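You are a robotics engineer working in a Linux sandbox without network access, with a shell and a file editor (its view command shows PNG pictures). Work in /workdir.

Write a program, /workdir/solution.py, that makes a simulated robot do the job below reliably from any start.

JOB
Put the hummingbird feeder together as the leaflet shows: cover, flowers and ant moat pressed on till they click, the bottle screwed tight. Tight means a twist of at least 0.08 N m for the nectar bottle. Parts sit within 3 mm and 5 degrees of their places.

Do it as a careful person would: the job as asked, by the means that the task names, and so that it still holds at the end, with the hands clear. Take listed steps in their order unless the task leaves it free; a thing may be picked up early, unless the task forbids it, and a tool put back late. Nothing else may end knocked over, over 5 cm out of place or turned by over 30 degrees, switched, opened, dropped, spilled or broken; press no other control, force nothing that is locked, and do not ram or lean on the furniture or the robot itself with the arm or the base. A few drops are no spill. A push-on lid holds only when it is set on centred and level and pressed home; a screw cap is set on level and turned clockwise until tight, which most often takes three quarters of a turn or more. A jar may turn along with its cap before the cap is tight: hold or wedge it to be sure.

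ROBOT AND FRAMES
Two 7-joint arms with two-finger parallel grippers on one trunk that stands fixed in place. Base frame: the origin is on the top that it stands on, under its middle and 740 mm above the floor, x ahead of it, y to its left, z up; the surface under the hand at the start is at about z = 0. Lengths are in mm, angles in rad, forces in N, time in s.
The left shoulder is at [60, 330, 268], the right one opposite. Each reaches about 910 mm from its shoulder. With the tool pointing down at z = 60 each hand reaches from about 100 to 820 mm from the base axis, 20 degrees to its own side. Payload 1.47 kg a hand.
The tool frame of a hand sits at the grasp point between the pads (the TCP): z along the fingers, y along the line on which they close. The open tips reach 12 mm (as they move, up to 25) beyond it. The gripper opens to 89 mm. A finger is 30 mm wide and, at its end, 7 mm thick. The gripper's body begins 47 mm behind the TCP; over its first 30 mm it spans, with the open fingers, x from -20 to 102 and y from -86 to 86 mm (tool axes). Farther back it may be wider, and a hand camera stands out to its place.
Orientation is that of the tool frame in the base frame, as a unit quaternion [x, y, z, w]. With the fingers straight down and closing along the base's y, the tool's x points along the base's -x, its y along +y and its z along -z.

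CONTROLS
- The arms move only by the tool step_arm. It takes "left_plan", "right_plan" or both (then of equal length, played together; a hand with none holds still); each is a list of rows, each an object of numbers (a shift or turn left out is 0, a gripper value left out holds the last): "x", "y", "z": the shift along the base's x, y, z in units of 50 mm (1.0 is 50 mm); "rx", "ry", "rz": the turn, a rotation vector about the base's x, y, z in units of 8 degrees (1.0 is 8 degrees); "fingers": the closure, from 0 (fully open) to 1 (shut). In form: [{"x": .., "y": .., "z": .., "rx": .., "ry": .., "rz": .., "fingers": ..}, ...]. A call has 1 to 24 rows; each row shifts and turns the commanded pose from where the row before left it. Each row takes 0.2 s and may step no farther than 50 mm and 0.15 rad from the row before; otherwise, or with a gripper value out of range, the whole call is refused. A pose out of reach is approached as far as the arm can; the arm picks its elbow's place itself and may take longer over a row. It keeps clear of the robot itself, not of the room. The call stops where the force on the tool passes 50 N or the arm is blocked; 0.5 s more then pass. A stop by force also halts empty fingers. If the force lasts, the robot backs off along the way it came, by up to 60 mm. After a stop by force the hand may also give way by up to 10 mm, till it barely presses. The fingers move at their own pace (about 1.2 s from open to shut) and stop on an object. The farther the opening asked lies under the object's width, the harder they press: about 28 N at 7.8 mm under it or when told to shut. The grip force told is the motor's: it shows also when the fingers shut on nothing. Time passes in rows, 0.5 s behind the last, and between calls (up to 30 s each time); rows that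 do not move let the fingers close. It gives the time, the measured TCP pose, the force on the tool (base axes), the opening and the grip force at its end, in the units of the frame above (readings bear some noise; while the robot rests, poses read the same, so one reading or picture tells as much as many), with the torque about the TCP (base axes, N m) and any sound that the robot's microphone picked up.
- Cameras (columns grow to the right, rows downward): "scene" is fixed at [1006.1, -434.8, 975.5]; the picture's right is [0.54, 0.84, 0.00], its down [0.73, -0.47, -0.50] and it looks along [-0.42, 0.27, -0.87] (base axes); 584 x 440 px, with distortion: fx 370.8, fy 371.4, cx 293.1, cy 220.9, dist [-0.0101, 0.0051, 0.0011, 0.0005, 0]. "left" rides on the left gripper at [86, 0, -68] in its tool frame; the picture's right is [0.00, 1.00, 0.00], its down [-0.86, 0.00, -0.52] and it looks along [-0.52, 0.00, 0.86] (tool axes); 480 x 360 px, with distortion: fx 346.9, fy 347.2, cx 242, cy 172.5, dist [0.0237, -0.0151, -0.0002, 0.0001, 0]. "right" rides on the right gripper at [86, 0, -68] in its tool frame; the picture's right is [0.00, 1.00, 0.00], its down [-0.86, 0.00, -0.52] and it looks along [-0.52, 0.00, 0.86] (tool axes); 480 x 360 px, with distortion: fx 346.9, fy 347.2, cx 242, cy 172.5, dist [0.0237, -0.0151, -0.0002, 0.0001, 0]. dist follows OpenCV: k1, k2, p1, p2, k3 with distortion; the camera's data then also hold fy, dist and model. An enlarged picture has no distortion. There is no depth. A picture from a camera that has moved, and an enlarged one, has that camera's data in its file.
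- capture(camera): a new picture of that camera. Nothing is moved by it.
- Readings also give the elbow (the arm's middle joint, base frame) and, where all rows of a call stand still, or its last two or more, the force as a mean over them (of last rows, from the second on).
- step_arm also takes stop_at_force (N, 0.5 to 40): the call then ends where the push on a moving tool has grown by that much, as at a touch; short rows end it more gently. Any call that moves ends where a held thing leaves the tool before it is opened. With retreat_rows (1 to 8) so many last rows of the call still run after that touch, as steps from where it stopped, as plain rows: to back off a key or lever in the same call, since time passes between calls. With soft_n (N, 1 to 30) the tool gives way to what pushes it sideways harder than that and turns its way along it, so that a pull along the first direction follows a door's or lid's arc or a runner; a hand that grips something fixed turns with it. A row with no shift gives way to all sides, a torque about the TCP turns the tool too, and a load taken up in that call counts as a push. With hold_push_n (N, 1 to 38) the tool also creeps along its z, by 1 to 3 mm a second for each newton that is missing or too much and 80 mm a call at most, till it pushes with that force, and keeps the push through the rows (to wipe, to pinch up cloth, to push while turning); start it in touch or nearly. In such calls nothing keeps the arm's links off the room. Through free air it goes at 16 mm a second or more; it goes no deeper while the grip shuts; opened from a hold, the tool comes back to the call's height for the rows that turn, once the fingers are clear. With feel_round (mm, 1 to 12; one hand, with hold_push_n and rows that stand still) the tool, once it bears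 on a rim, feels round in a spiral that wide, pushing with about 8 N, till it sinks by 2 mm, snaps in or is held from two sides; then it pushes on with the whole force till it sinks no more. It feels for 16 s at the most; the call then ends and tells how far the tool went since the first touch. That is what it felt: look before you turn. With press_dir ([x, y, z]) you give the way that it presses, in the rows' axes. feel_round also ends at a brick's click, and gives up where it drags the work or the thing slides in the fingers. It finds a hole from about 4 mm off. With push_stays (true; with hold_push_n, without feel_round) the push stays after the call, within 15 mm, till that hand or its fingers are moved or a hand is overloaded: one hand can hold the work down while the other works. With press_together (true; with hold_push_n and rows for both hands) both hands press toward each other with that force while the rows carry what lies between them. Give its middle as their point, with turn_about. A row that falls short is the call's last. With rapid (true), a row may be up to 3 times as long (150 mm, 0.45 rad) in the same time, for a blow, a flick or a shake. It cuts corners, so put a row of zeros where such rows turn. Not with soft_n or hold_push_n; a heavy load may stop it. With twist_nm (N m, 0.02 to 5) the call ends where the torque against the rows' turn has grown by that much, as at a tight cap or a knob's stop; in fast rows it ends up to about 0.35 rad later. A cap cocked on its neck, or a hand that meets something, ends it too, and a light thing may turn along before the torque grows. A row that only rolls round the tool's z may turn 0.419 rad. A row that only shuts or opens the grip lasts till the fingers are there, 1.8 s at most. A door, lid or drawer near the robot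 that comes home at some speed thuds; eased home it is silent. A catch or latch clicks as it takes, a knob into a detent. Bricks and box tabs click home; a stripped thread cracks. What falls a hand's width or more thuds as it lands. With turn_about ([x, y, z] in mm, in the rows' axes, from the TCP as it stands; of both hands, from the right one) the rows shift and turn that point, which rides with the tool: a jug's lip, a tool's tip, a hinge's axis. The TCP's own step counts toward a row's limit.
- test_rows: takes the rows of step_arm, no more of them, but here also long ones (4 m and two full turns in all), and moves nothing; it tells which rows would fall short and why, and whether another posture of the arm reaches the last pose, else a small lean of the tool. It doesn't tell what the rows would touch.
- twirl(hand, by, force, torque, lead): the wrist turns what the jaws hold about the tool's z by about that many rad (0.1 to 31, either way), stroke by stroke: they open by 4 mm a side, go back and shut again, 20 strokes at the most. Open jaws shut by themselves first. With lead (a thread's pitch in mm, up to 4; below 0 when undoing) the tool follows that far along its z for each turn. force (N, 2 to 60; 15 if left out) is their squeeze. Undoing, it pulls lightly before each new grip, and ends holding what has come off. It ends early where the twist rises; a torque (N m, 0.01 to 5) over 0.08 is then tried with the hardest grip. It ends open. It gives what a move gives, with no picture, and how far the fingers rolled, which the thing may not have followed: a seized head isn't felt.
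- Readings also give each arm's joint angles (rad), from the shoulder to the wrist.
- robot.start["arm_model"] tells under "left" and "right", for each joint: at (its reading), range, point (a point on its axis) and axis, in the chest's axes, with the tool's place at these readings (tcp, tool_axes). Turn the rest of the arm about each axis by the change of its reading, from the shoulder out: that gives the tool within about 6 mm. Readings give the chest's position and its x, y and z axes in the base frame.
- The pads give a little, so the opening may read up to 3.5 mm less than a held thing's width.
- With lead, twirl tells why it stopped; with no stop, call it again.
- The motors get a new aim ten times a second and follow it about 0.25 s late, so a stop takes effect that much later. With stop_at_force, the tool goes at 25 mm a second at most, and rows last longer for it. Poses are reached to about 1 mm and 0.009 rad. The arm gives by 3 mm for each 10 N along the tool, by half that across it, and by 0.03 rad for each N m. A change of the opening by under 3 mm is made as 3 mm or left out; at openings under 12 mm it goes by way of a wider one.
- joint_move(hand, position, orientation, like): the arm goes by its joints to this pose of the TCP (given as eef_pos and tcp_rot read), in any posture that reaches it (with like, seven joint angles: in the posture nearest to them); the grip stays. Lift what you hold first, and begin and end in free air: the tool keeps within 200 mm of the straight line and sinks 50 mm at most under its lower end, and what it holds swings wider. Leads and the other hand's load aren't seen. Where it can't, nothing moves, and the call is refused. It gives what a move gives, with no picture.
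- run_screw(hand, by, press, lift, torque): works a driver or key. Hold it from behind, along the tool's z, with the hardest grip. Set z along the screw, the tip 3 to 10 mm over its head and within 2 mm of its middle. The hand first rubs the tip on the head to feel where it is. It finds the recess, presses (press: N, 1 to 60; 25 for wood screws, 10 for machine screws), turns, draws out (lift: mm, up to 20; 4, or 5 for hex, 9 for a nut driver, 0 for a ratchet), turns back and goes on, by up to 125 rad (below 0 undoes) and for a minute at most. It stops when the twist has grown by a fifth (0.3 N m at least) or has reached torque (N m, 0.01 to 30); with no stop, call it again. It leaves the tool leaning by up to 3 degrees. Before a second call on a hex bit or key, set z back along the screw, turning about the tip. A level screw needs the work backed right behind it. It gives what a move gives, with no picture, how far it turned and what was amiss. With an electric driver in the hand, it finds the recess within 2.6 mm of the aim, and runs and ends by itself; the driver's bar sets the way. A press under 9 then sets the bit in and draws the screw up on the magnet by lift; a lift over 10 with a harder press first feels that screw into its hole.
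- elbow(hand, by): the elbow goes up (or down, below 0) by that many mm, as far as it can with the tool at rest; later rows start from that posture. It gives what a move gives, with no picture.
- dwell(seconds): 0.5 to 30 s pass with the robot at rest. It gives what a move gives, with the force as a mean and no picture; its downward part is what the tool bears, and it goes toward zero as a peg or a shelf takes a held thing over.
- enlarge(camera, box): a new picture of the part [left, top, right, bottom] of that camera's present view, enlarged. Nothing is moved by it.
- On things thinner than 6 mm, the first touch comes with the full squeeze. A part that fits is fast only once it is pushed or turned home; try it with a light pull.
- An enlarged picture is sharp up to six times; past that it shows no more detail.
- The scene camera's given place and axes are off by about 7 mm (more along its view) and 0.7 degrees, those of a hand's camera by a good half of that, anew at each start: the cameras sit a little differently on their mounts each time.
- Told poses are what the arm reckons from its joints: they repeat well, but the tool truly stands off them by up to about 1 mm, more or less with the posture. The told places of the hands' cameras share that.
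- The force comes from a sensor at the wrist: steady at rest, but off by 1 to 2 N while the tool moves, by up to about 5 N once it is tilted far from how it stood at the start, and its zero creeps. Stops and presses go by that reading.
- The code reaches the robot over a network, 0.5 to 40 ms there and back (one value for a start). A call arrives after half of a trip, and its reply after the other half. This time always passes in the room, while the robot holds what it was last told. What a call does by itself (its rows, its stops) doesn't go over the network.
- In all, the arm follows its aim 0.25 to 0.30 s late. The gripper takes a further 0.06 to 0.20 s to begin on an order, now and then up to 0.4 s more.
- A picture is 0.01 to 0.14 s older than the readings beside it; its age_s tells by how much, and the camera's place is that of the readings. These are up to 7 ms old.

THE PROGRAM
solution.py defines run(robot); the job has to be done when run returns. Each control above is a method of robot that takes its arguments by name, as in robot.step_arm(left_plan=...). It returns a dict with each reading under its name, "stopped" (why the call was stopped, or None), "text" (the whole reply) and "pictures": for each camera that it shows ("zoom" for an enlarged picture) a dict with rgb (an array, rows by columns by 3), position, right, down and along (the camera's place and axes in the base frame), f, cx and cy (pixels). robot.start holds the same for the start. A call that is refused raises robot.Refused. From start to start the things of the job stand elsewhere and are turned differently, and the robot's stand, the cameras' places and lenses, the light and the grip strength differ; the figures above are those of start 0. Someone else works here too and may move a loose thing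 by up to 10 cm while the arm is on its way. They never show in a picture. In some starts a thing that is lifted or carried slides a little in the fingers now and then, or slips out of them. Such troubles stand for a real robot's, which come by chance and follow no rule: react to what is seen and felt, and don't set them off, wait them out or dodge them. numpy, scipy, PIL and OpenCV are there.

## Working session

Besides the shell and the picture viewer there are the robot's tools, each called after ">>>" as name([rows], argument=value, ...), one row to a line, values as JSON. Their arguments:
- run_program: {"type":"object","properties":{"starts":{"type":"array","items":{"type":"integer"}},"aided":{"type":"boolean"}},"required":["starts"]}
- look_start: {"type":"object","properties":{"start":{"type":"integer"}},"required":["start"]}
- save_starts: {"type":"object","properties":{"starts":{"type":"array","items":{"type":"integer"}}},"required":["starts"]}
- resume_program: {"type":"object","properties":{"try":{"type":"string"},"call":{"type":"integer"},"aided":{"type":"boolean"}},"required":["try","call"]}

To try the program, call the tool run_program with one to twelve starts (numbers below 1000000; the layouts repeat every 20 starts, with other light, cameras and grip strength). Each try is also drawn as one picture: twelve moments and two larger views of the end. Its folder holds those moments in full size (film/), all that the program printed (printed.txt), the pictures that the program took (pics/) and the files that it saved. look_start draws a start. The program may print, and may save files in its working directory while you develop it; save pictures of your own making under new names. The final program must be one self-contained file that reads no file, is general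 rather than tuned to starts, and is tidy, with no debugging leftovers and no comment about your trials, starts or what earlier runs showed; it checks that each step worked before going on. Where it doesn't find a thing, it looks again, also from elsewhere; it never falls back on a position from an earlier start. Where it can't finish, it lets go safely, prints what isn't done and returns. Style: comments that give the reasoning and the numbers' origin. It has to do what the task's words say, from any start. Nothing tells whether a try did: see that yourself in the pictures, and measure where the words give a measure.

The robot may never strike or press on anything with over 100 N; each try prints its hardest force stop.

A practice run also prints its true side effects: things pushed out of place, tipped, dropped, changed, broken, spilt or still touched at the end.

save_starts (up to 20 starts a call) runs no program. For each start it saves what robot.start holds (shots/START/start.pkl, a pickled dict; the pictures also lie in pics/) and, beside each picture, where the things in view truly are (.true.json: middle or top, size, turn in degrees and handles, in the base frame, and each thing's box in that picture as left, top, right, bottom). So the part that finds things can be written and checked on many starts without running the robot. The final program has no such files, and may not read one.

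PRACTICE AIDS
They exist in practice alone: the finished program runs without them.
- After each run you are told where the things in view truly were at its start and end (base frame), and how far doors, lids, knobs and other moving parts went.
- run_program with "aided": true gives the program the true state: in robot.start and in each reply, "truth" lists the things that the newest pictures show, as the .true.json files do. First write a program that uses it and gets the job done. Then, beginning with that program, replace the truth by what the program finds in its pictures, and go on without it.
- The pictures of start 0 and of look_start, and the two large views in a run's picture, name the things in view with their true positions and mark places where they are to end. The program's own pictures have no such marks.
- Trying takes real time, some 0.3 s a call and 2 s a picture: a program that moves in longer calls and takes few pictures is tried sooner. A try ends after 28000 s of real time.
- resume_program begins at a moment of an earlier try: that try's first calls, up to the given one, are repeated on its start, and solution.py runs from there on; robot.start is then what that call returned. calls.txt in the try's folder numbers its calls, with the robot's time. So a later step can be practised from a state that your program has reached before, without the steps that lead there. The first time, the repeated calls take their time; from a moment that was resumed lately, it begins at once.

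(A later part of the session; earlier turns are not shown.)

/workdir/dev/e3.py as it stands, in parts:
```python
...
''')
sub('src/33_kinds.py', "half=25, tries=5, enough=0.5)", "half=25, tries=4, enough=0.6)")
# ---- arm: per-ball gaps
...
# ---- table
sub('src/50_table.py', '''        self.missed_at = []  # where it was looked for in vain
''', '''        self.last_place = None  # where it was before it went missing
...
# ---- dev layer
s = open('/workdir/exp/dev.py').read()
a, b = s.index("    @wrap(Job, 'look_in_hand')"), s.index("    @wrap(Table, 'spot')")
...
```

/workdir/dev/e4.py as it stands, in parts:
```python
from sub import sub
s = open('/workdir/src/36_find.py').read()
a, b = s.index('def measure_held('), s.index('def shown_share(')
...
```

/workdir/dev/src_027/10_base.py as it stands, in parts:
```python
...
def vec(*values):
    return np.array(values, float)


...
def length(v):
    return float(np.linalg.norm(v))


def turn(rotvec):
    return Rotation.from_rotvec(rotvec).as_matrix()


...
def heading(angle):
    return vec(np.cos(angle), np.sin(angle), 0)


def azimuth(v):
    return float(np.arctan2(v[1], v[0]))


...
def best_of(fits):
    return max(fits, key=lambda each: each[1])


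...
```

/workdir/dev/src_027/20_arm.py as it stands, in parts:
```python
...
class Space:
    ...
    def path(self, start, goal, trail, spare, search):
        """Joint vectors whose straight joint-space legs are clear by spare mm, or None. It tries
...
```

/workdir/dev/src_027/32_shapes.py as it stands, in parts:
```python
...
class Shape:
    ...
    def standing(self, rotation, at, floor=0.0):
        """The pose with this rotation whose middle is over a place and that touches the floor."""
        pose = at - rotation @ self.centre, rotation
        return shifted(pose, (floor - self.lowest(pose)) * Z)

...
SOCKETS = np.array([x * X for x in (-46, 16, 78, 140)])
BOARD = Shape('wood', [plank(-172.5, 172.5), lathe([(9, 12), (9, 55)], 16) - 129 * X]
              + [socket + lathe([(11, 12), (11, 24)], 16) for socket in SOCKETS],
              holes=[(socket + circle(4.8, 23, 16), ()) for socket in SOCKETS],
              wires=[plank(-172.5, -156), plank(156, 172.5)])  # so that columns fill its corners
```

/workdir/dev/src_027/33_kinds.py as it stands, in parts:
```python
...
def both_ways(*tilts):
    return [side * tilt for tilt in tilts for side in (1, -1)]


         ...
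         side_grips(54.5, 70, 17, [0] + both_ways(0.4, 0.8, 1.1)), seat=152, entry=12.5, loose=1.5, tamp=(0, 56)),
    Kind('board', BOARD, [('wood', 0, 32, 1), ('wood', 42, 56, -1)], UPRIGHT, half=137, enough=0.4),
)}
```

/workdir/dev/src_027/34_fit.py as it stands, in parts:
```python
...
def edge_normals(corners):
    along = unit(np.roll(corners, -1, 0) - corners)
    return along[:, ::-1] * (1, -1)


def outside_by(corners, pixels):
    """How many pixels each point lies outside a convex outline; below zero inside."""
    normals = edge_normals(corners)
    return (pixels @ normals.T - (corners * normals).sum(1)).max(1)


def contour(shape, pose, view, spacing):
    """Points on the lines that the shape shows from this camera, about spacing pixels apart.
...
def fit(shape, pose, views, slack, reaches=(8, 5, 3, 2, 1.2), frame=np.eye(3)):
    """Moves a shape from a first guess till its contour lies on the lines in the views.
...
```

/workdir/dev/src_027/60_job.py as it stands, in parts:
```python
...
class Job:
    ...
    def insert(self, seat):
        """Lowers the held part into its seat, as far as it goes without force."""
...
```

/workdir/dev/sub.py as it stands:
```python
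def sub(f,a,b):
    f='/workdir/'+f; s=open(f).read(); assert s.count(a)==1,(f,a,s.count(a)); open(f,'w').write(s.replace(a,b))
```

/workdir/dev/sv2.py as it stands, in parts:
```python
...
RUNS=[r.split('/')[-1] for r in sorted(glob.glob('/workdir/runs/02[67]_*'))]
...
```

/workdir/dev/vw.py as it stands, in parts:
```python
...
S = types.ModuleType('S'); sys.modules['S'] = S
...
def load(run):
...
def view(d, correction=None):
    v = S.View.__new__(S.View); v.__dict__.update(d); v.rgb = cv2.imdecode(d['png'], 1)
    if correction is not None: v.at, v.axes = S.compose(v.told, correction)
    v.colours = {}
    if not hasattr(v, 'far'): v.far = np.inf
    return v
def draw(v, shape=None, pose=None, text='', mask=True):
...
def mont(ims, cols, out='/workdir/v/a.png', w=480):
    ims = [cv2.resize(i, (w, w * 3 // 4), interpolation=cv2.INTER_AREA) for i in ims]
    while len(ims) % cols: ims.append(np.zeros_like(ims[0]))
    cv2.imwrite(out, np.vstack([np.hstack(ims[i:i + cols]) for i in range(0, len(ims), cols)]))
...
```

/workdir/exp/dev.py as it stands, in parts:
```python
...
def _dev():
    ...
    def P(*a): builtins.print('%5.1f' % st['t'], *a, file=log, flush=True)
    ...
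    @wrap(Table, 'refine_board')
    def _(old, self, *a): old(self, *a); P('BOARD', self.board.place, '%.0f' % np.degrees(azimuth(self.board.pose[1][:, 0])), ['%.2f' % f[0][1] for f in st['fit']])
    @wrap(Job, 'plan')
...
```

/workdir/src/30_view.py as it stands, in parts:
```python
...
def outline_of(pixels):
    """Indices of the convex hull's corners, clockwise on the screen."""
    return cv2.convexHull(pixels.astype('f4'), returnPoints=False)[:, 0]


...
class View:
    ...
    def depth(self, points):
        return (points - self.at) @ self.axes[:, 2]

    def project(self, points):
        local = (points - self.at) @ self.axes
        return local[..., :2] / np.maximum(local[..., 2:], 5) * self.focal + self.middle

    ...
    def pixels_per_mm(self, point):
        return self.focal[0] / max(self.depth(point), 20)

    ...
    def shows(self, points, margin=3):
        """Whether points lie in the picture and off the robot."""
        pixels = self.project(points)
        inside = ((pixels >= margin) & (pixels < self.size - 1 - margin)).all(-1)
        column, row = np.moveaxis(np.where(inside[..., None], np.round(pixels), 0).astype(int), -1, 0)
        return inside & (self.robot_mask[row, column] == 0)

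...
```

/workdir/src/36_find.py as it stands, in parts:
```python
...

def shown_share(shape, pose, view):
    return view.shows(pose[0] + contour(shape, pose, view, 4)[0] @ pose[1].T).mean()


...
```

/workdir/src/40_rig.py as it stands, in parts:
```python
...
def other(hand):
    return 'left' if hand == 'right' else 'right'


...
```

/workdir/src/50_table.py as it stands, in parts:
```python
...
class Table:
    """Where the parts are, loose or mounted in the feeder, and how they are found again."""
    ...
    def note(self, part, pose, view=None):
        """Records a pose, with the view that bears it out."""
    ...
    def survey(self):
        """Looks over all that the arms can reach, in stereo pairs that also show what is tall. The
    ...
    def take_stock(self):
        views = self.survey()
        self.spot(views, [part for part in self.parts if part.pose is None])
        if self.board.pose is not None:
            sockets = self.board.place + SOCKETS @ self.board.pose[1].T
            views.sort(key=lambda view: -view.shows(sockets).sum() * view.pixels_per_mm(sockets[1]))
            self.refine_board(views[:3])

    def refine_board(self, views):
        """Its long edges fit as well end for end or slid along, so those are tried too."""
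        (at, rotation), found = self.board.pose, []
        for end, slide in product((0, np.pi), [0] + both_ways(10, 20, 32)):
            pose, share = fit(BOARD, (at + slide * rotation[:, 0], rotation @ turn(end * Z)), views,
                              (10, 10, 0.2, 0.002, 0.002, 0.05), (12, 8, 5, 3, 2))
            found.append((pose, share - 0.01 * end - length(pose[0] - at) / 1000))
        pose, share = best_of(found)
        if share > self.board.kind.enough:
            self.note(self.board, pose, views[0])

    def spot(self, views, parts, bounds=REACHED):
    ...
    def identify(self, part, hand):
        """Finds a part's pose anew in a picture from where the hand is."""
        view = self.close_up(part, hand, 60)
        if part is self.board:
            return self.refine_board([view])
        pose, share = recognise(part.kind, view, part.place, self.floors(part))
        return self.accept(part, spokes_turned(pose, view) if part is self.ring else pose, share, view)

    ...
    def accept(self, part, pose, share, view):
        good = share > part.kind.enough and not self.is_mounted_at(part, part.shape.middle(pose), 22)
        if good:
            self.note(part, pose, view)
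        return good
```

```bash
cd /workdir; cat src/32_shapes.py | sed -n 60,114p; cat src/34_fit.py; cat > /tmp/e5.py <<'E'
import sys; sys.path.insert(0,'/workdir/dev')
from vw import *
V,F=load('027_start32')
B=S.BOARD.standing(S.turn(np.radians(-35)*S.Z),S.vec(-65,-116,0))
mont([draw(view(V[i]),S.BOARD,B,text=str(i)) for i in (53,54,66,76,77,78)],3,w=530)
E
python3 /tmp/e5.py
```

```text
        columns = []
        for piece in self.solids:
            points = pose[0] + piece @ pose[1].T
            middle, (long, wide), angle = cv2.minAreaRect(points[:, :2].astype('f4'))
            along = heading(np.radians(angle + 90 * (wide > long)))[:2]
            half, radius = abs(long - wide) / 2, min(long, wide) / 2
            columns += [(*(middle + along * step), radius, points[:, 2].max())
                        for step in np.linspace(-half, half, 1 + round(4 * half / max(radius, 4)))]
        return np.array(columns)

    @cached_property
    def balls(self):
        """Small balls spread over the outline, to stand for the thing while it is carried."""
        radius, chosen = 1 + self.size / 30, [self.points[0]]
        apart = np.linalg.norm(self.points - chosen[0], axis=1)
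        while apart.max() > 4.5 * radius:
            chosen.append(self.points[apart.argmax()])
            apart = np.minimum(apart, np.linalg.norm(self.points - chosen[-1], axis=1))
        chosen = np.array(chosen)
        return np.c_[chosen - radius * unit(chosen - self.centre), np.full(len(chosen), radius)]


def fingers_shape(width):
    """Both fingers in the tool frame: rubber pad, steel plate and the block behind it."""
    tip, half = tip_reach(width), width / 2
    return Shape('dark', [piece * vec(1, side, 1) for side in (-1, 1) for piece in (
        slab(14.6, (half, half + 1.9), tip - 0.7, 2.6), slab(15.8, (half + 1.9, half + 7), tip + 0.3, 3.3),
        slab(7.1, (half + 7, half + 14.4), tip - 9.2, 2))])


# All sizes were measured by fitting these shapes to close-ups from many sides.
PORTS = [42.9 * heading(a) for a in around(4)]
PETALS = [8.4 * heading(a) for a in around(5)]
BASIN = Shape('red', [lathe([(49, 0), (64.3, 14), (64.3, 18.4)]), lathe([(58.85, 18), (58.85, 38.4)])])
RING = Shape('dark', [lathe([(87.6, 9.2), (90, 11.5), (90, 15.9), (87.6, 18.2)], 72),
                      lathe([(64.5, 0), (64.5, 11)])],
             screens=hoop(83, 90, 9.5, 18) + hoop(60, 64.5, 0, 11))
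COVER = Shape('red', [lathe([(63.05, 0), (63.05, 13)]), lathe([(19, 13), (19, 30)], 24)]
              + [port + lathe([(9.5, 13), (9.5, 24)], 16) for port in PORTS],
              holes=[(circle(13.95, 28.55), ())] + [(port + circle(4.8, 22.9, 24), (1,)) for port in PORTS])
FLOWER = Shape('yellow', [lathe([(3.9, 0), (4.65, 1), (4.65, 9)], 16),
                          lathe([(7.25, 11), (7.25, 21.3), (5, 24.7)], 20)]
               + [petal + lathe([(7.05, 9.1), (7.05, 11.1)], 24) for petal in PETALS],
               holes=[(circle(1.78, 24.7, 16), ())])
BOTTLE = Shape('pink', [lathe([(13.75, 0), (13.75, 20)], 24),
                        lathe([(13.75, 20), (27, 40), (27, 101), (20, 106.5)]),
                        lathe([(20, 106.5), (20, 118.8), (19, 120)], 32)],
               stripes=[circle(27.1, z) for z in (55.2, 70.2, 85.2)])
MOAT = Shape('red', [lathe([(23.9, 0), (23.9, 15.8)]), lathe([(26.95, 15.8), (26.95, 35.9)])],
             wires=[lathe([(10, 36), (10, 50), (4, 56)], 12)])
SOCKETS = np.array([x * X for x in (-46, 16, 78, 140)])
BOARD = Shape('wood', [plank(-172.5, 172.5), lathe([(9, 12), (9, 55)], 16) - 129 * X]
              + [socket + lathe([(11, 12), (11, 24)], 16) for socket in SOCKETS],
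              holes=[(socket + circle(4.8, 23, 16), ()) for socket in SOCKETS],
              wires=[plank(-172.5, -156), plank(156, 172.5)])  # so that columns fill its corners


# ---------------------------------------------------------------- fitting shapes to pictures

def edge_normals(corners):
    along = unit(np.roll(corners, -1, 0) - corners)
    return along[:, ::-1] * (1, -1)


def outside_by(corners, pixels):
    """How many pixels each point lies outside a convex outline; below zero inside."""
    normals = edge_normals(corners)
    return (pixels @ normals.T - (corners * normals).sum(1)).max(1)


def contour(shape, pose, view, spacing):
    """Points on the lines that the shape shows from this camera, about spacing pixels apart.

    Returns their places in the shape's frame, the lines' normals in the picture (pointing off the
    shape's colour), and each one's kind: 0 outline, 1 hole, 2 stripe."""
    camera = (view.at - pose[0]) @ pose[1]

    def traced(points, step):
        pixels = view.project(pose[0] + points @ pose[1].T)
        hull = outline_of(pixels)
        corners, ends = pixels[hull], np.c_[points, pixels][np.r_[hull, hull[0]]]
        run = np.r_[0, np.cumsum(np.linalg.norm(np.diff(ends[:, 3:], axis=0), axis=1) + 1e-6)]
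        stops = np.interp(np.arange(step / 2, run[-1] + step / 2, step), run, np.arange(len(run)))
        side = np.minimum(stops.astype(int), len(hull) - 1)
        samples = ends[side] + (ends[side + 1] - ends[side]) * (stops - side)[:, None]
        return corners, samples[:, :3], samples[:, 3:], edge_normals(corners)[side]

    found = []

    def keep(trace, wanted, sign, kind):
        found.append(np.c_[trace[1], sign * trace[3], np.full(len(trace[1]), kind)][wanted])

    def clear_of(trace, others):
        return np.all([outside_by(other[0], trace[2]) > 0.5 for other in others] + [trace[2][:, 0] < 1e9], 0)

    pieces = [traced(piece, spacing) for piece in shape.pieces]
    for trace in pieces:
        keep(trace, clear_of(trace, [other for other in pieces if other is not trace]), 1, 0)
    for points, hiders in shape.holes:
        if unit(camera - points[0])[2] > 0.2:
            trace = traced(points, spacing / 3)
            keep(trace, clear_of(trace, [pieces[i] for i in hiders]), -1, 1)
    for points in shape.stripes:
        trace = traced(points, spacing)
        keep(trace, (unit(trace[1] * (1, 1, 0)) * unit(camera - trace[1])).sum(1) > 0.25, 1, 2)
    found = np.vstack(found)
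    return found[:, :3], found[:, 3:5], found[:, 5]


def matches(shape, pose, view, reach, colour):
    """Looks up to reach mm to both sides of the shape's contour for the picture's own lines.

    Returns the contour points that the picture can show, for each the normal of the plane through
    the camera and the line that was found, and how clear that line is, from 0 to 1."""
    scale = view.pixels_per_mm(pose[0] + pose[1] @ shape.centre)
    local, normals, kinds = contour(shape, pose, view, np.clip(shape.size * scale / 45, 2, 8))
    points = pose[0] + local @ pose[1].T
    shown = view.shows(points)
    if shown.sum() < 8:
        return np.zeros((0, 3)), np.zeros((0, 3)), np.zeros(0)
    local, normals, kinds, pixels = local[shown], normals[shown], kinds[shown], view.project(points[shown])
    half = int(max(reach * scale, 2)) + 1
    steps = np.arange(-half - 4, half + 5)
    across = pixels[:, None] + steps[:, None] * normals[:, None]
    logs, tint = view.sample(view.logs, across), view.sample(colour, across)
    middle = np.arange(4, len(steps) - 4)
    # An edge is a change of colour; it counts fully where the part's own colour ends there.
    linear = np.exp(logs / 2)
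    change = np.linalg.norm(linear[:, middle + 1] - linear[:, middle - 1], axis=-1)
    fall = logs[:, middle - 3] - logs[:, middle + 3]
    if shape.colour == 'dark':
        ending = np.clip(-2 * fall.min(-1), 0, 1)  # a ratio, which also holds in deep shade
    else:
        ending = np.maximum(tint[:, middle - 3] - tint[:, middle + 3], (kinds[:, None] == 1) * fall.max(-1)).clip(0, 1)
    clear = np.tanh(change / 0.8) * (0.15 + 0.85 * np.tanh(ending / 0.4))
    # A stripe is a narrow dip in the green.
    dip = np.clip(np.minimum(logs[:, middle - 4, 1], logs[:, middle + 4, 1]) - logs[:, middle, 1], 0, None)
    change = np.where(kinds[:, None] == 2, dip, change)
    clear = np.where(kinds[:, None] == 2, np.tanh(dip / 0.2), clear)
    padded = np.pad(change, ((0, 0), (1, 1)), constant_values=np.inf)
    peaks = (change >= padded[:, :-2]) & (change >= padded[:, 2:])
    best = np.argmax(peaks * clear * np.exp(-0.5 * (steps[middle] / half) ** 2), 1).clip(1, len(middle) - 2)
    each = np.arange(len(best))
    before, top, after = (change[each, best + i] for i in (-1, 0, 1))
    offset = steps[middle][best] + np.clip((after - before) / (2 * (2 * top - before - after) + 1e-6), -1, 1)
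    hits = pixels + offset[:, None] * normals
    planes = unit(np.cross(view.rays(hits), view.rays(hits + normals[:, ::-1] * (1, -1))))
    return local, planes, (peaks * clear)[each, best]


def fit(shape, pose, views, slack, reaches=(8, 5, 3, 2, 1.2), frame=np.eye(3)):
    """Moves a shape from a first guess till its contour lies on the lines in the views.

    slack: how far the guess may be off, as three shifts and three turns in the axes of frame.
    Returns the pose and the share of the contour that the worst of the views bears out."""
    colours = [view.colour(shape.colour) for view in views]
    (start, first_rotation), rotation = pose, pose[1]
    centre = first = start + rotation @ shape.centre
    hold = np.kron(np.eye(2), frame.T) / np.array(slack, float)[:, None]
    for reach in reaches:
        found = [matches(shape, (centre - rotation @ shape.centre, rotation), view, reach, colour)
                 for view, colour in zip(views, colours)]
        local, planes, clear = (np.concatenate(column) for column in zip(*found))
        which = np.repeat(np.arange(len(views)), [len(each[0]) for each in found])
        cameras = np.array([view.at for view in views])[which]
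        pixel = np.array([1 / view.pixels_per_mm(centre) for view in views])[which]
        for narrowing in (0.6, 0.3, 0.2, 0.2):
            arms = (local - shape.centre) @ rotation.T
            misses = (planes * (centre + arms - cameras)).sum(1)
            spread = np.maximum(reach * narrowing, 0.7 * pixel)
            # Neighbouring points share their errors, so together they weigh as about 30 would.
            weights = clear / (1 + (misses / spread) ** 2) ** 2 / spread ** 2 * 30 * len(views) / max(len(local), 30)
            slopes = np.c_[planes, np.cross(arms, planes)]
            moved = hold @ np.r_[centre - first, turn_between(first_rotation, rotation)]
            step = np.linalg.solve(slopes.T * weights @ slopes + hold.T @ hold,
                                   -slopes.T @ (weights * misses) - hold.T @ moved)
            centre, rotation = centre + step[:3], turn(step[3:]) @ rotation
    borne = np.minimum(clear / 0.5, 1) * (np.abs(misses) < 0.35 + shape.size / 300 + pixel)
    share = min(borne[which == i].sum() / max((which == i).sum(), 25) for i in range(len(views)))
    return (centre - rotation @ shape.centre, rotation), float(share)
```

View /workdir/v/a.png

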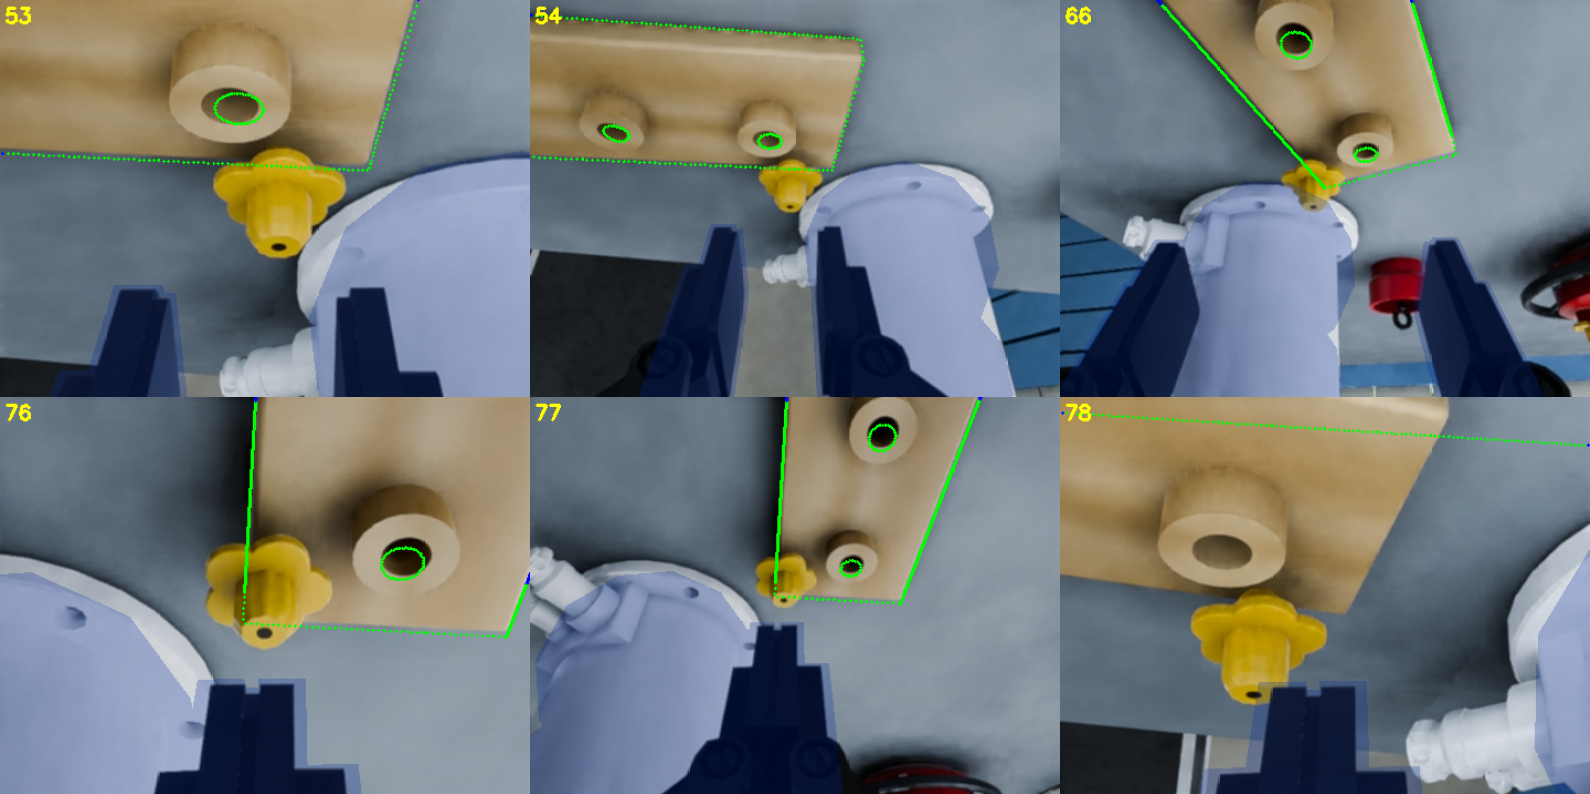

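```bash
cd /workdir; cat > /tmp/e5.py <<'E'
import sys; sys.path.insert(0,'/workdir/dev')
from vw import *
from itertools import product
V,F=load('027_start32')
B=S.BOARD.standing(S.turn(np.radians(-35)*S.Z),S.vec(-65.2,-115,0))
ims=[]
for i in (54,66,77):
    v=view(V[i]); at,rotation=B; res=[]
    for end, slide in product((0, np.pi), [0] + S.both_ways(10, 20, 32)):
        pose, share = S.fit(S.BOARD, (at + slide * rotation[:, 0], rotation @ S.turn(end * S.Z)), [v], (10, 10, 0.2, 0.002, 0.002, 0.05), (12, 8, 5, 3, 2))
        res.append((share,end,slide,pose))
    print(i,[(round(r[0],2),int(r[1]),r[2],round((r[3][0]-at)@rotation[:,0],1)) for r in res])
    b=max(res,key=lambda r:r[0]); ims.append(draw(v,S.BOARD,b[3],str(i)))
mont(ims,3,w=530)
E
python3 /tmp/e5.py; sed -n 1,58p src/32_shapes.py; cat dev/b2.py | head -40
```

```text
54 [(0.95, 0, 0, np.float64(0.2)), (0.61, 0, 10, np.float64(9.3)), (0.95, 0, -10, np.float64(0.2)), (0.59, 0, 20, np.float64(15.9)), (0.6, 0, -20, np.float64(-17.0)), (0.49, 0, 32, np.float64(34.1)), (0.6, 0, -32, np.float64(-32.3)), (0.74, 3, 0, np.float64(0.3)), (0.74, 3, 10, np.float64(0.3)), (0.74, 3, -10, np.float64(0.3)), (0.58, 3, 20, np.float64(20.2)), (0.67, 3, -20, np.float64(-20.5)), (0.72, 3, 32, np.float64(31.7)), (0.65, 3, -32, np.float64(-32.4))]
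66 [(0.86, 0, 0, np.float64(1.0)), (0.77, 0, 10, np.float64(23.6)), (0.88, 0, -10, np.float64(-1.4)), (0.72, 0, 20, np.float64(33.1)), (0.88, 0, -20, np.float64(-1.8)), (0.69, 0, 32, np.float64(42.6)), (0.91, 0, -32, np.float64(-15.4)), (0.81, 3, 0, np.float64(14.0)), (0.76, 3, 10, np.float64(23.5)), (0.82, 3, -10, np.float64(8.3)), (0.75, 3, 20, np.float64(30.7)), (0.86, 3, -20, np.float64(-1.9)), (0.68, 3, 32, np.float64(42.1)), (0.88, 3, -32, np.float64(-7.6))]
77 [(0.92, 0, 0, np.float64(-0.8)), (0.79, 0, 10, np.float64(16.6)), (0.92, 0, -10, np.float64(-1.3)), (0.76, 0, 20, np.float64(24.7)), (0.92, 0, -20, np.float64(-3.8)), (0.71, 0, 32, np.float64(34.3)), (0.96, 0, -32, np.float64(-15.1)), (0.83, 3, 0, np.float64(13.2)), (0.79, 3, 10, np.float64(19.8)), (0.91, 3, -10, np.float64(-0.3)), (0.77, 3, 20, np.float64(24.4)), (0.93, 3, -20, np.float64(-1.9)), (0.74, 3, 32, np.float64(31.3)), (0.97, 3, -32, np.float64(-10.5))]


# ---------------------------------------------------------------- the parts' shapes

def circle(radius, z, count=48):
    angles = around(count)
    return np.c_[radius * np.cos(angles), radius * np.sin(angles), np.full(count, float(z))]


def lathe(profile, count=48):
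    """The corner points of a convex body of revolution, from (radius, height) pairs."""
    return np.vstack([circle(radius, z, count) for radius, z in profile])


def slab(half_width, y_range, end, corner):
    """A finger's plate: 45 mm long up to its end, where the corners are rounded."""
    rim = [(half_width - corner * (1 - np.cos(a)), end - corner * (1 - np.sin(a)))
           for a in np.linspace(0, np.pi / 2, 4)] + [(half_width, end - 45)]
    return np.array([(side * x, y, z) for x, z in rim for side in (-1, 1) for y in y_range])


def plank(start, end):
    """A length of the drying board, which is 70 mm wide and 12 mm thick."""
    return np.array([(x, y, z) for x in (start, end) for y in (-35, 35) for z in (0, 12)], float)


def hoop(inner, outer, low, high):
    """A ring as 24 convex lengths."""
    corners = np.stack([circle(radius, z, 24) for radius in (inner, outer) for z in (low, high)], 1)
    return list(np.concatenate([corners, np.roll(corners, 1, 0)], 1))


class Shape:
    """A thing as convex pieces, in a frame at its foot with z up as it sits in the feeder.

    Holes are dark discs that face up, each with the pieces that can hide it. Stripes are thin red
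    circles. Wires take room, but hardly show. Screens are what is opaque of an open thing."""

    def __init__(self, colour, pieces, holes=(), stripes=(), wires=(), screens=()):
        self.colour, self.pieces, self.holes, self.stripes = colour, pieces, holes, stripes
        self.solids = pieces + list(wires)
        self.screens = screens or self.solids
        self.points = np.vstack(self.solids)
        self.centre = Z * (self.points[:, 2].min() + self.points[:, 2].max()) / 2
        self.size = 2 * np.linalg.norm(self.points - self.centre, axis=1).max()

    def middle(self, pose):
        return pose[0] + pose[1] @ self.centre

    def lowest(self, pose):
        return float(pose[0][2] + (self.points @ pose[1][2]).min())

    def standing(self, rotation, at, floor=0.0):
        """The pose with this rotation whose middle is over a place and that touches the floor."""
        pose = at - rotation @ self.centre, rotation
        return shifted(pose, (floor - self.lowest(pose)) * Z)

    def columns(self, pose):
from vw import *
import re,time,types
ims=[]
for run,vid,c,yaw in [('026_start0',None,(162,-110),0),('017_start11',None,(742,110),0),('026_start12',53,(-60,-114),-36),('026_start12',53,(-50,-122),144),('026_start12',63,(-50,-122),144)]:
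    V,F=load(run)
    if vid is None:
        t=float(re.findall(r'(\S+) BOARD',open(f'/workdir/runs/{run}/log.txt').read())[1]); vid=max(i for i in V if V[i]['t']<=t+.01)
    v=view(V[vid]); T=S.Table(types.SimpleNamespace(obstacles={},free=[])); T.board.pose=np.r_[c,0.],S.turn(np.radians(yaw)*S.Z)
    t0=time.time(); T.refine_board([v]); p=T.board.pose
    print(run,vid,p[0],np.degrees(S.azimuth(p[1][:,0])),S.fit(S.BOARD,p,[v],(1,1,.2,.002,.002,.01),(2,))[1],[t['centre'] for d in V.values() for t in d['truth'] if 'board' in t['name']][:1],time.time()-t0)
    ims.append(draw(v,S.BOARD,p,run))
mont(ims,3)
```

View /workdir/v/a.png

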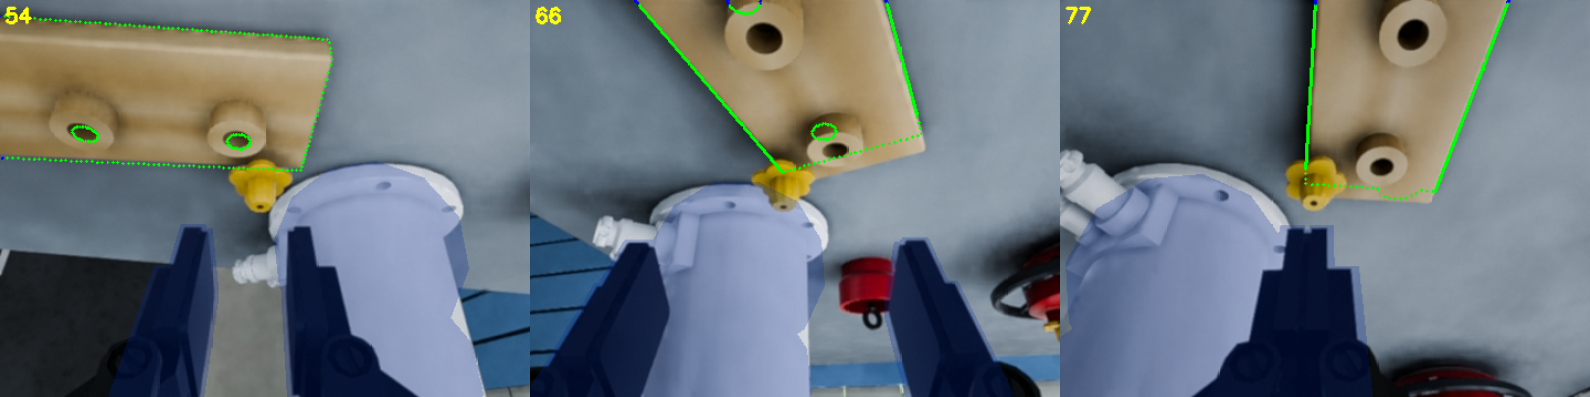

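```bash
cd /workdir; python3 - <<'E'
import sys; sys.path.insert(0,'dev')
from sub import sub
f='src/34_fit.py'
sub(f,'''        pixels = view.project(pose[0] + points @ pose[1].T)
        hull = outline_of(pixels)
        corners, ends = pixels[hull], np.c_[points, pixels][np.r_[hull, hull[0]]]
        run = np.r_[0, np.cumsum(np.linalg.norm(np.diff(ends[:, 3:], axis=0), axis=1) + 1e-6)]
        stops = np.interp(np.arange(step / 2, run[-1] + step / 2, step), run, np.arange(len(run)))
        side = np.minimum(stops.astype(int), len(hull) - 1)
        samples = ends[side] + (ends[side + 1] - ends[side]) * (stops - side)[:, None]
        return corners, samples[:, :3], samples[:, 3:], edge_normals(corners)[side]
''','''        places = pose[0] + points @ pose[1].T
        depths = view.depth(places)[:, None]
        ahead = depths[:, 0] >= min(30, depths.max())
        # Divided by its depth, a point moves evenly along a line in the picture.
        ends = np.c_[np.c_[points, np.ones(len(points))] / np.maximum(depths, 5), view.project(places)][ahead]
        hull = outline_of(ends[:, 4:])
        corners, ends = ends[hull, 4:], ends[np.r_[hull, hull[0]]]
        run = np.r_[0, np.cumsum(np.linalg.norm(np.diff(ends[:, 4:], axis=0), axis=1) + 1e-6)]
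        stops = np.interp(np.arange(step / 2, run[-1] + step / 2, step), run, np.arange(len(run)))
        side = np.minimum(stops.astype(int), len(hull) - 1)
        samples = ends[side] + (ends[side + 1] - ends[side]) * (stops - side)[:, None]
        return corners, samples[:, :3] / samples[:, 3:4], samples[:, 4:], edge_normals(corners)[side]
''')
f='src/32_shapes.py'
sub(f,"    return np.array([(x, y, z) for x in (start, end) for y in (-35, 35) for z in (0, 12)], float)",
"    return np.array(list(product(np.linspace(start, end, 12), (-35, 35), (0, 12))))")
f='src/50_table.py'
sub(f,'''        """Its long edges fit as well end for end or slid along, so those are tried too."""''','''        """Its long edges fit as well end for end or slid along, so those are tried too. The fit wins
        that has the most points borne out, less those that are not."""''')
sub(f,'''            found.append((pose, share - 0.01 * end - length(pose[0] - at) / 1000))
        pose, share = best_of(found)
''','''            shown = sum(view.shows(outline_points(BOARD, pose, view)).sum() for view in views)
            found.append((pose, shown * (share - 0.3 - 0.01 * end - length(pose[0] - at) / 1000), share))
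        pose, _, share = best_of(found)
''')
f='src/36_find.py'
sub(f,'''def shown_share(shape, pose, view):
    return view.shows(pose[0] + contour(shape, pose, view, 4)[0] @ pose[1].T).mean()
''','''def outline_points(shape, pose, view):
    return pose[0] + contour(shape, pose, view, 4)[0] @ pose[1].T


def shown_share(shape, pose, view):
    return view.shows(outline_points(shape, pose, view)).mean()
''')
E
cat > dev/b3.py <<'E'
"""board refits on all close views of the board and all surveys"""
import sys; sys.path.insert(0,'/workdir/dev')
from sv2 import *
import re,types,time
def refit(views,pose):
    T=S.Table(types.SimpleNamespace(obstacles={},free=[])); T.board.pose=pose; T.refine_board(views); return T.board.pose, T.board.view is not None
for run in RUNS[int(sys.argv[1])::2]:
    V,F=load(run); log=open(f'/workdir/runs/{run}/log.txt').read()
    B=re.findall(r'(\S+) BOARD \[(.*?)\] (\S+)',log)
    tr=[t for d in V.values() for t in d['truth'] if 'board' in t['name']]
    if not B: continue
    c=np.array(B[0][1].split(),float); yaw=np.radians(float(B[0][2]))
    if int(run.split('start')[1])%20==12: c,yaw=S.vec(-65,-116,0),np.radians(-35)
    c[2]=0; ref=np.r_[tr[0]['centre'][:2],0] if tr else c; out=[]
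    def rep(p,ok): return '%+.0f%s%s'%((p[0]-ref)@p[1][:,0],'F'*int(p[1][:,0]@S.heading(yaw)<0),'' if ok else '?')
    vs=[view(d) for d in survey(run)[0]]; R=S.turn(yaw*S.Z); sockets=c+S.SOCKETS@R.T
    vs.sort(key=lambda view: -view.shows(sockets).sum() * view.pixels_per_mm(sockets[1]))
    out.append('survey '+rep(*refit(vs[:3],(c+8*R[:,0],R@S.turn(np.pi*S.Z)))))
    for t,_,_ in B[1:]:
        ids=[i for i in V if abs(V[i]['t']-float(t))<.06]
        v=view(V[max(ids)]); out.append(f'v{max(ids)} '+rep(*refit([v],(c,R))))
    print(run[4:],*out,sep=' | ',flush=True)
E
(timeout 560 python3 dev/b3.py 0 > /tmp/a.txt 2>&1 &); timeout 560 python3 dev/b3.py 1; sleep 5; cat /tmp/a.txt
```

```text
start1 | survey -1
start14 | survey +1
start16 | survey -0
start2 | survey +1
start4 | survey +0
start9 | survey -1
start23 | survey -2 | v37 -3 | v51 -1 | v65 +0
start27 | survey +2 | v39 +0 | v60 +0
start30 | survey +0 | v55 +2
start32 | survey -3 | v54 -1 | v61 -1 | v66 -3 | v71 -1 | v73 -1 | v77 -3
start36 | survey -2 | v41 -1 | v48 +1 | v64 +40F
start39 | survey +1 | v55 -1 | v62 -1 | v65 -1 | v71 -1
start0 | survey +18 | v37 -1
start12 | survey +4
start15 | survey -3
start17 | survey -1
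start3 | survey -2
start5 | survey +1
start20 | survey -3 | v28 +0 | v35 -1 | v38 +0 | v44 -2 | v51 +0 | v69 -2
start26 | survey -0 | v41 -4 | v47 -2 | v59 -3 | v65 -2
start31 | survey -1 | v35 -3 | v56 -3
start33 | survey +1 | v53 -2 | v62 -2
start38 | survey -0 | v39 -2
```

```bash
cd /workdir; cat > /tmp/e5.py <<'E'
import sys; sys.path.insert(0,'/workdir/dev')
from sv2 import *
import re
from itertools import product
ims=[]
for run,ids in (('027_start36',[64]),('026_start0',None)):
    V,F=load(run); B=re.findall(r'(\S+) BOARD \[(.*?)\] (\S+)',open(f'/workdir/runs/{run}/log.txt').read()); print(B)
    at=np.array(B[0][1].split(),float)*(1,1,0); rotation=S.turn(np.radians(float(B[0][2]))*S.Z)
    if ids: vs=[view(V[i]) for i in ids]
    else:
        vs=[view(d) for d in survey(run)[0]]; sockets=at+S.SOCKETS@rotation.T
        vs.sort(key=lambda view: -view.shows(sockets).sum() * view.pixels_per_mm(sockets[1])); vs=vs[:3]
    res=[]
    for end, slide in product((0, np.pi), [0] + S.both_ways(10, 20, 32)):
        pose, share = S.fit(S.BOARD, (at + slide * rotation[:, 0], rotation @ S.turn(end * S.Z)), vs, (10, 10, 0.2, 0.002, 0.002, 0.05), (12, 8, 5, 3, 2))
        n=sum(v.shows(S.outline_points(S.BOARD,pose,v)).sum() for v in vs)
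        res.append((share,end,slide,pose,n))
    print([(round(r[0],2),int(r[1]),r[2],int((r[3][0]-at)@rotation[:,0]),int(r[4])) for r in res])
    b=max(res,key=lambda r:(r[0]-.3)*r[4]); ims+=[draw(vs[0],S.BOARD,res[0][3]),draw(vs[-1],S.BOARD,b[3])]
mont(ims,4,w=400)
E
python3 /tmp/e5.py
```

```text
[('34.7', ' 151.3 -112.8   27.5', '0'), ('134.6', ' 151.8 -109.3   27.4', '1'), ('160.5', ' 151.9 -109.5   27.4', '0'), ('254.2', ' 154.8 -109.2   27.4', '-0')]
[(0.0, 0, 0, 0, 0), (0.0, 0, 10, 10, 0), (0.0, 0, -10, -10, 0), (0.0, 0, 20, 20, 0), (0.0, 0, -20, -20, 0), (0.0, 0, 32, 32, 0), (0.04, 0, -32, -32, 33), (0.24, 3, 0, 0, 73), (0.32, 3, 10, 5, 55), (0.28, 3, -10, -16, 80), (0.36, 3, 20, 23, 43), (0.21, 3, -20, -16, 82), (0.36, 3, 32, 23, 43), (0.46, 3, -32, -38, 74)]
[('36.6', ' 162.  -110.    27.5', '0'), ('111.0', ' 167.4 -109.8   27.5', '0')]
[(0.34, 0, 0, -7, 452), (0.4, 0, 10, 9, 466), (0.34, 0, -10, -7, 452), (0.3, 0, 20, 13, 470), (0.33, 0, -20, -7, 452), (0.17, 0, 32, 31, 490), (0.17, 0, -32, -30, 437), (0.3, 3, 0, -4, 443), (0.18, 3, 10, 9, 463), (0.28, 3, -10, -7, 435), (0.21, 3, 20, 24, 477), (0.34, 3, -20, -20, 422), (0.22, 3, 32, 24, 478), (0.23, 3, -32, -37, 398)]
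```

View /workdir/v/a.png

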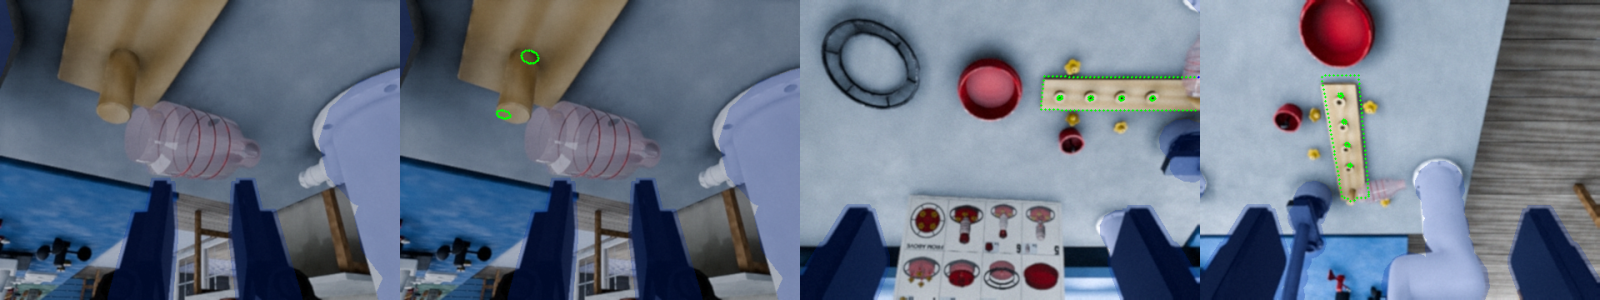

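```bash
cd /workdir; python3 - <<'E'
import sys; sys.path.insert(0,'dev')
from sub import sub
f='src/34_fit.py'
sub(f,'''        return np.all([outside_by(other[0], trace[2]) > 0.5 for other in others] + [trace[2][:, 0] < 1e9], 0)
''','''        clear = [outside_by(other[0], trace[2]) > 0.5 for other in others if len(other[0]) > 2]
        return np.all(clear + [np.ones(len(trace[2]), bool)], 0)
''')
E
grep -h "calib" runs/02[67]_*/log.txt | awk '{print $NF}' | sort | uniq -c | head -20; grep "calib\|SEE identify" runs/026_start0/log.txt | head -12 | sed 's/  */ /g'; cat > /tmp/e6.py <<'E'
import sys; sys.path.insert(0,'/workdir/dev')
from sv2 import *
at=S.vec(153,-109,0); R=np.eye(3); ims=[]
for d in survey('026_start0')[0]:
    v=view(d)
    if v.shows(at+S.SOCKETS).sum()>2:
        print(d['id'],d['hand'],round(d['t']),v.at-v.told[0],S.best_of(S.fit(S.BOARD,(at+s*S.X,R),[v],(10,10,.2,.002,.002,.05),(12,8,5,3,2)) for s in (0,10,20,-10))[0][0])
E
python3 /tmp/e6.py
```

```text
      1 0.91
      2 0.93
      3 0.95
      1 0.96
      4 0.97
      2 0.98
      5 0.99
     30 1.00
 7.2 calib left [-0.7 -1.4 -6.2] 1.00
 23.7 calib right [ 1.2 -2.2 4.6] 1.00
 44.8 SEE identify basin v21 [ 434.2 -124.9 19.2] tilt 0.0 low -0.0 share 0.89 err [ 2.2 -0.9 -0.8] tilt 0 
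 62.1 SEE identify basin v24 [458.1 -62.2 19.3] tilt 0.0 low 0.1 share 0.84 err [-0.9 -2.2 -0.7] tilt 0 
 64.0 SEE identify ring v25 [ 656.6 -169.5 9.4] tilt 0.0 low 0.2 share 1.00 err [ 0.6 -1.5 -0.6] tilt 0 
 83.4 SEE identify ring v30 [458.5 -61.8 27.2] tilt 0.1 low 18.0 share 0.99 err [ 0.5 0.2 -0.8] tilt 0 
 87.6 SEE identify cover v31 [ 872.5 -249.9 14.9] tilt 0.1 low -0.2 share 0.97 err [ 0.5 -0.9 -0.1] tilt 0 
111.0 SEE identify ring v36 [457.4 -61.7 27.1] tilt 0.1 low 17.9 share 1.00 err [-0.6 0.3 -0.9] tilt 0 
130.4 SEE identify flower v39 [ 273.5 -170.1 12.1] tilt 0.0 low -0.2 share 0.99 err [ 0.5 -0.1 -0.9] tilt 0 
152.7 SEE identify flower v44 [145.2 -28.6 12.3] tilt 0.0 low -0.1 share 1.00 err [ 0.2 0.4 -0.7] tilt 0 
174.8 SEE identify flower v49 [255.6 -50.8 11. ] tilt 123.8 low 0.0 share 0.86 err [0.6 0.2 0. ] tilt 124 
174.8 SEE identify moat v50 [254.4 2.1 27.6] tilt 0.0 low -0.4 share 0.97 err [ 1.4 0.1 -0.4] tilt 0 
7 left 16 [4.92 0.66 3.97] [ 153.27 -106.96    0.  ]
8 left 17 [4.91 0.66 3.98] [ 153.42 -107.01   -0.  ]
9 left 19 [-0.66  4.93  3.95] [ 150.77 -106.08   -0.01]
10 left 20 [-0.65  4.92  3.96] [ 150.91 -104.92   -0.  ]
17 right 32 [-1.13 -1.18 -4.94] [ 156.74 -106.83    0.  ]
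18 right 33 [-1.09 -1.21 -4.94] [ 156.11 -106.34   -0.01]
19 right 36 [-1.16  1.13 -4.94] [ 154.03 -111.85    0.  ]
20 right 37 [-1.19  1.09 -4.95] [ 154.45 -111.4     0.  ]
```

```bash
cd /workdir; python3 - <<'E'
import sys; sys.path.insert(0,'dev')
from sub import sub
f='src/50_table.py'
sub(f,"            self.refine_board(views[:3])\n","            any(self.refine_board(view) for view in views[:4])\n")
sub(f,"def refine_board(self, views):","def refine_board(self, view):")
sub(f,"rotation @ turn(end * Z)), views,","rotation @ turn(end * Z)), [view],")
sub(f,"            shown = sum(view.shows(outline_points(BOARD, pose, view)).sum() for view in views)\n","            shown = view.shows(outline_points(BOARD, pose, view)).sum()\n")
sub(f,'''        if share > self.board.kind.enough:
            self.note(self.board, pose, views[0])
''','''        return self.accept(self.board, pose, share, view)
''')
sub(f,"return self.refine_board([view])","return self.refine_board(view)")
sub('src/33_kinds.py',"half=137, enough=0.4)","half=137)")
sub('dev/b3.py',"T.refine_board(views); return","any(T.refine_board(v) for v in views); return")
sub('dev/b3.py',"vs[:3]","vs[:4]")
sub('exp/dev.py',"def _(old, self, *a): old(self, *a); P('BOARD', self.board.place, '%.0f' % np.degrees(azimuth(self.board.pose[1][:, 0])), ['%.2f' % f[0][1] for f in st['fit']])","def _(old, self, *a): r = old(self, *a); P('BOARD', self.board.place, '%.0f' % np.degrees(azimuth(self.board.pose[1][:, 0]))); return r")
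E
(timeout 560 python3 dev/b3.py 0 > /tmp/a.txt 2>&1 &); timeout 560 python3 dev/b3.py 1; sleep 5; cat /tmp/a.txt
```

```text
start1 | survey -1
start14 | survey +1
start16 | survey -0
start2 | survey +1
start4 | survey +0
start9 | survey -1
start23 | survey -2 | v37 -3 | v51 -1 | v65 +0
start27 | survey +3 | v39 +0 | v60 +0
start30 | survey +0 | v55 +2
start32 | survey -4 | v54 -1 | v61 -1 | v66 -3 | v71 -1 | v73 -1 | v77 -2
start36 | survey -2 | v41 -1 | v48 +1 | v64 +1
start39 | survey +1 | v55 -1 | v62 -1 | v65 -1 | v71 -1
start0 | survey +1 | v37 -1
start12 | survey +3
start15 | survey -1
start17 | survey -1
start3 | survey -2
start5 | survey +1
start20 | survey +2 | v28 +0 | v35 -1 | v38 +0 | v44 -2 | v51 +0 | v69 -2
start26 | survey +0 | v41 -4 | v47 -2 | v59 -3 | v65 -2
start31 | survey -4 | v35 -3 | v56 -3
start33 | survey +0 | v53 -0 | v62 -2
start38 | survey -1 | v39 -2
```

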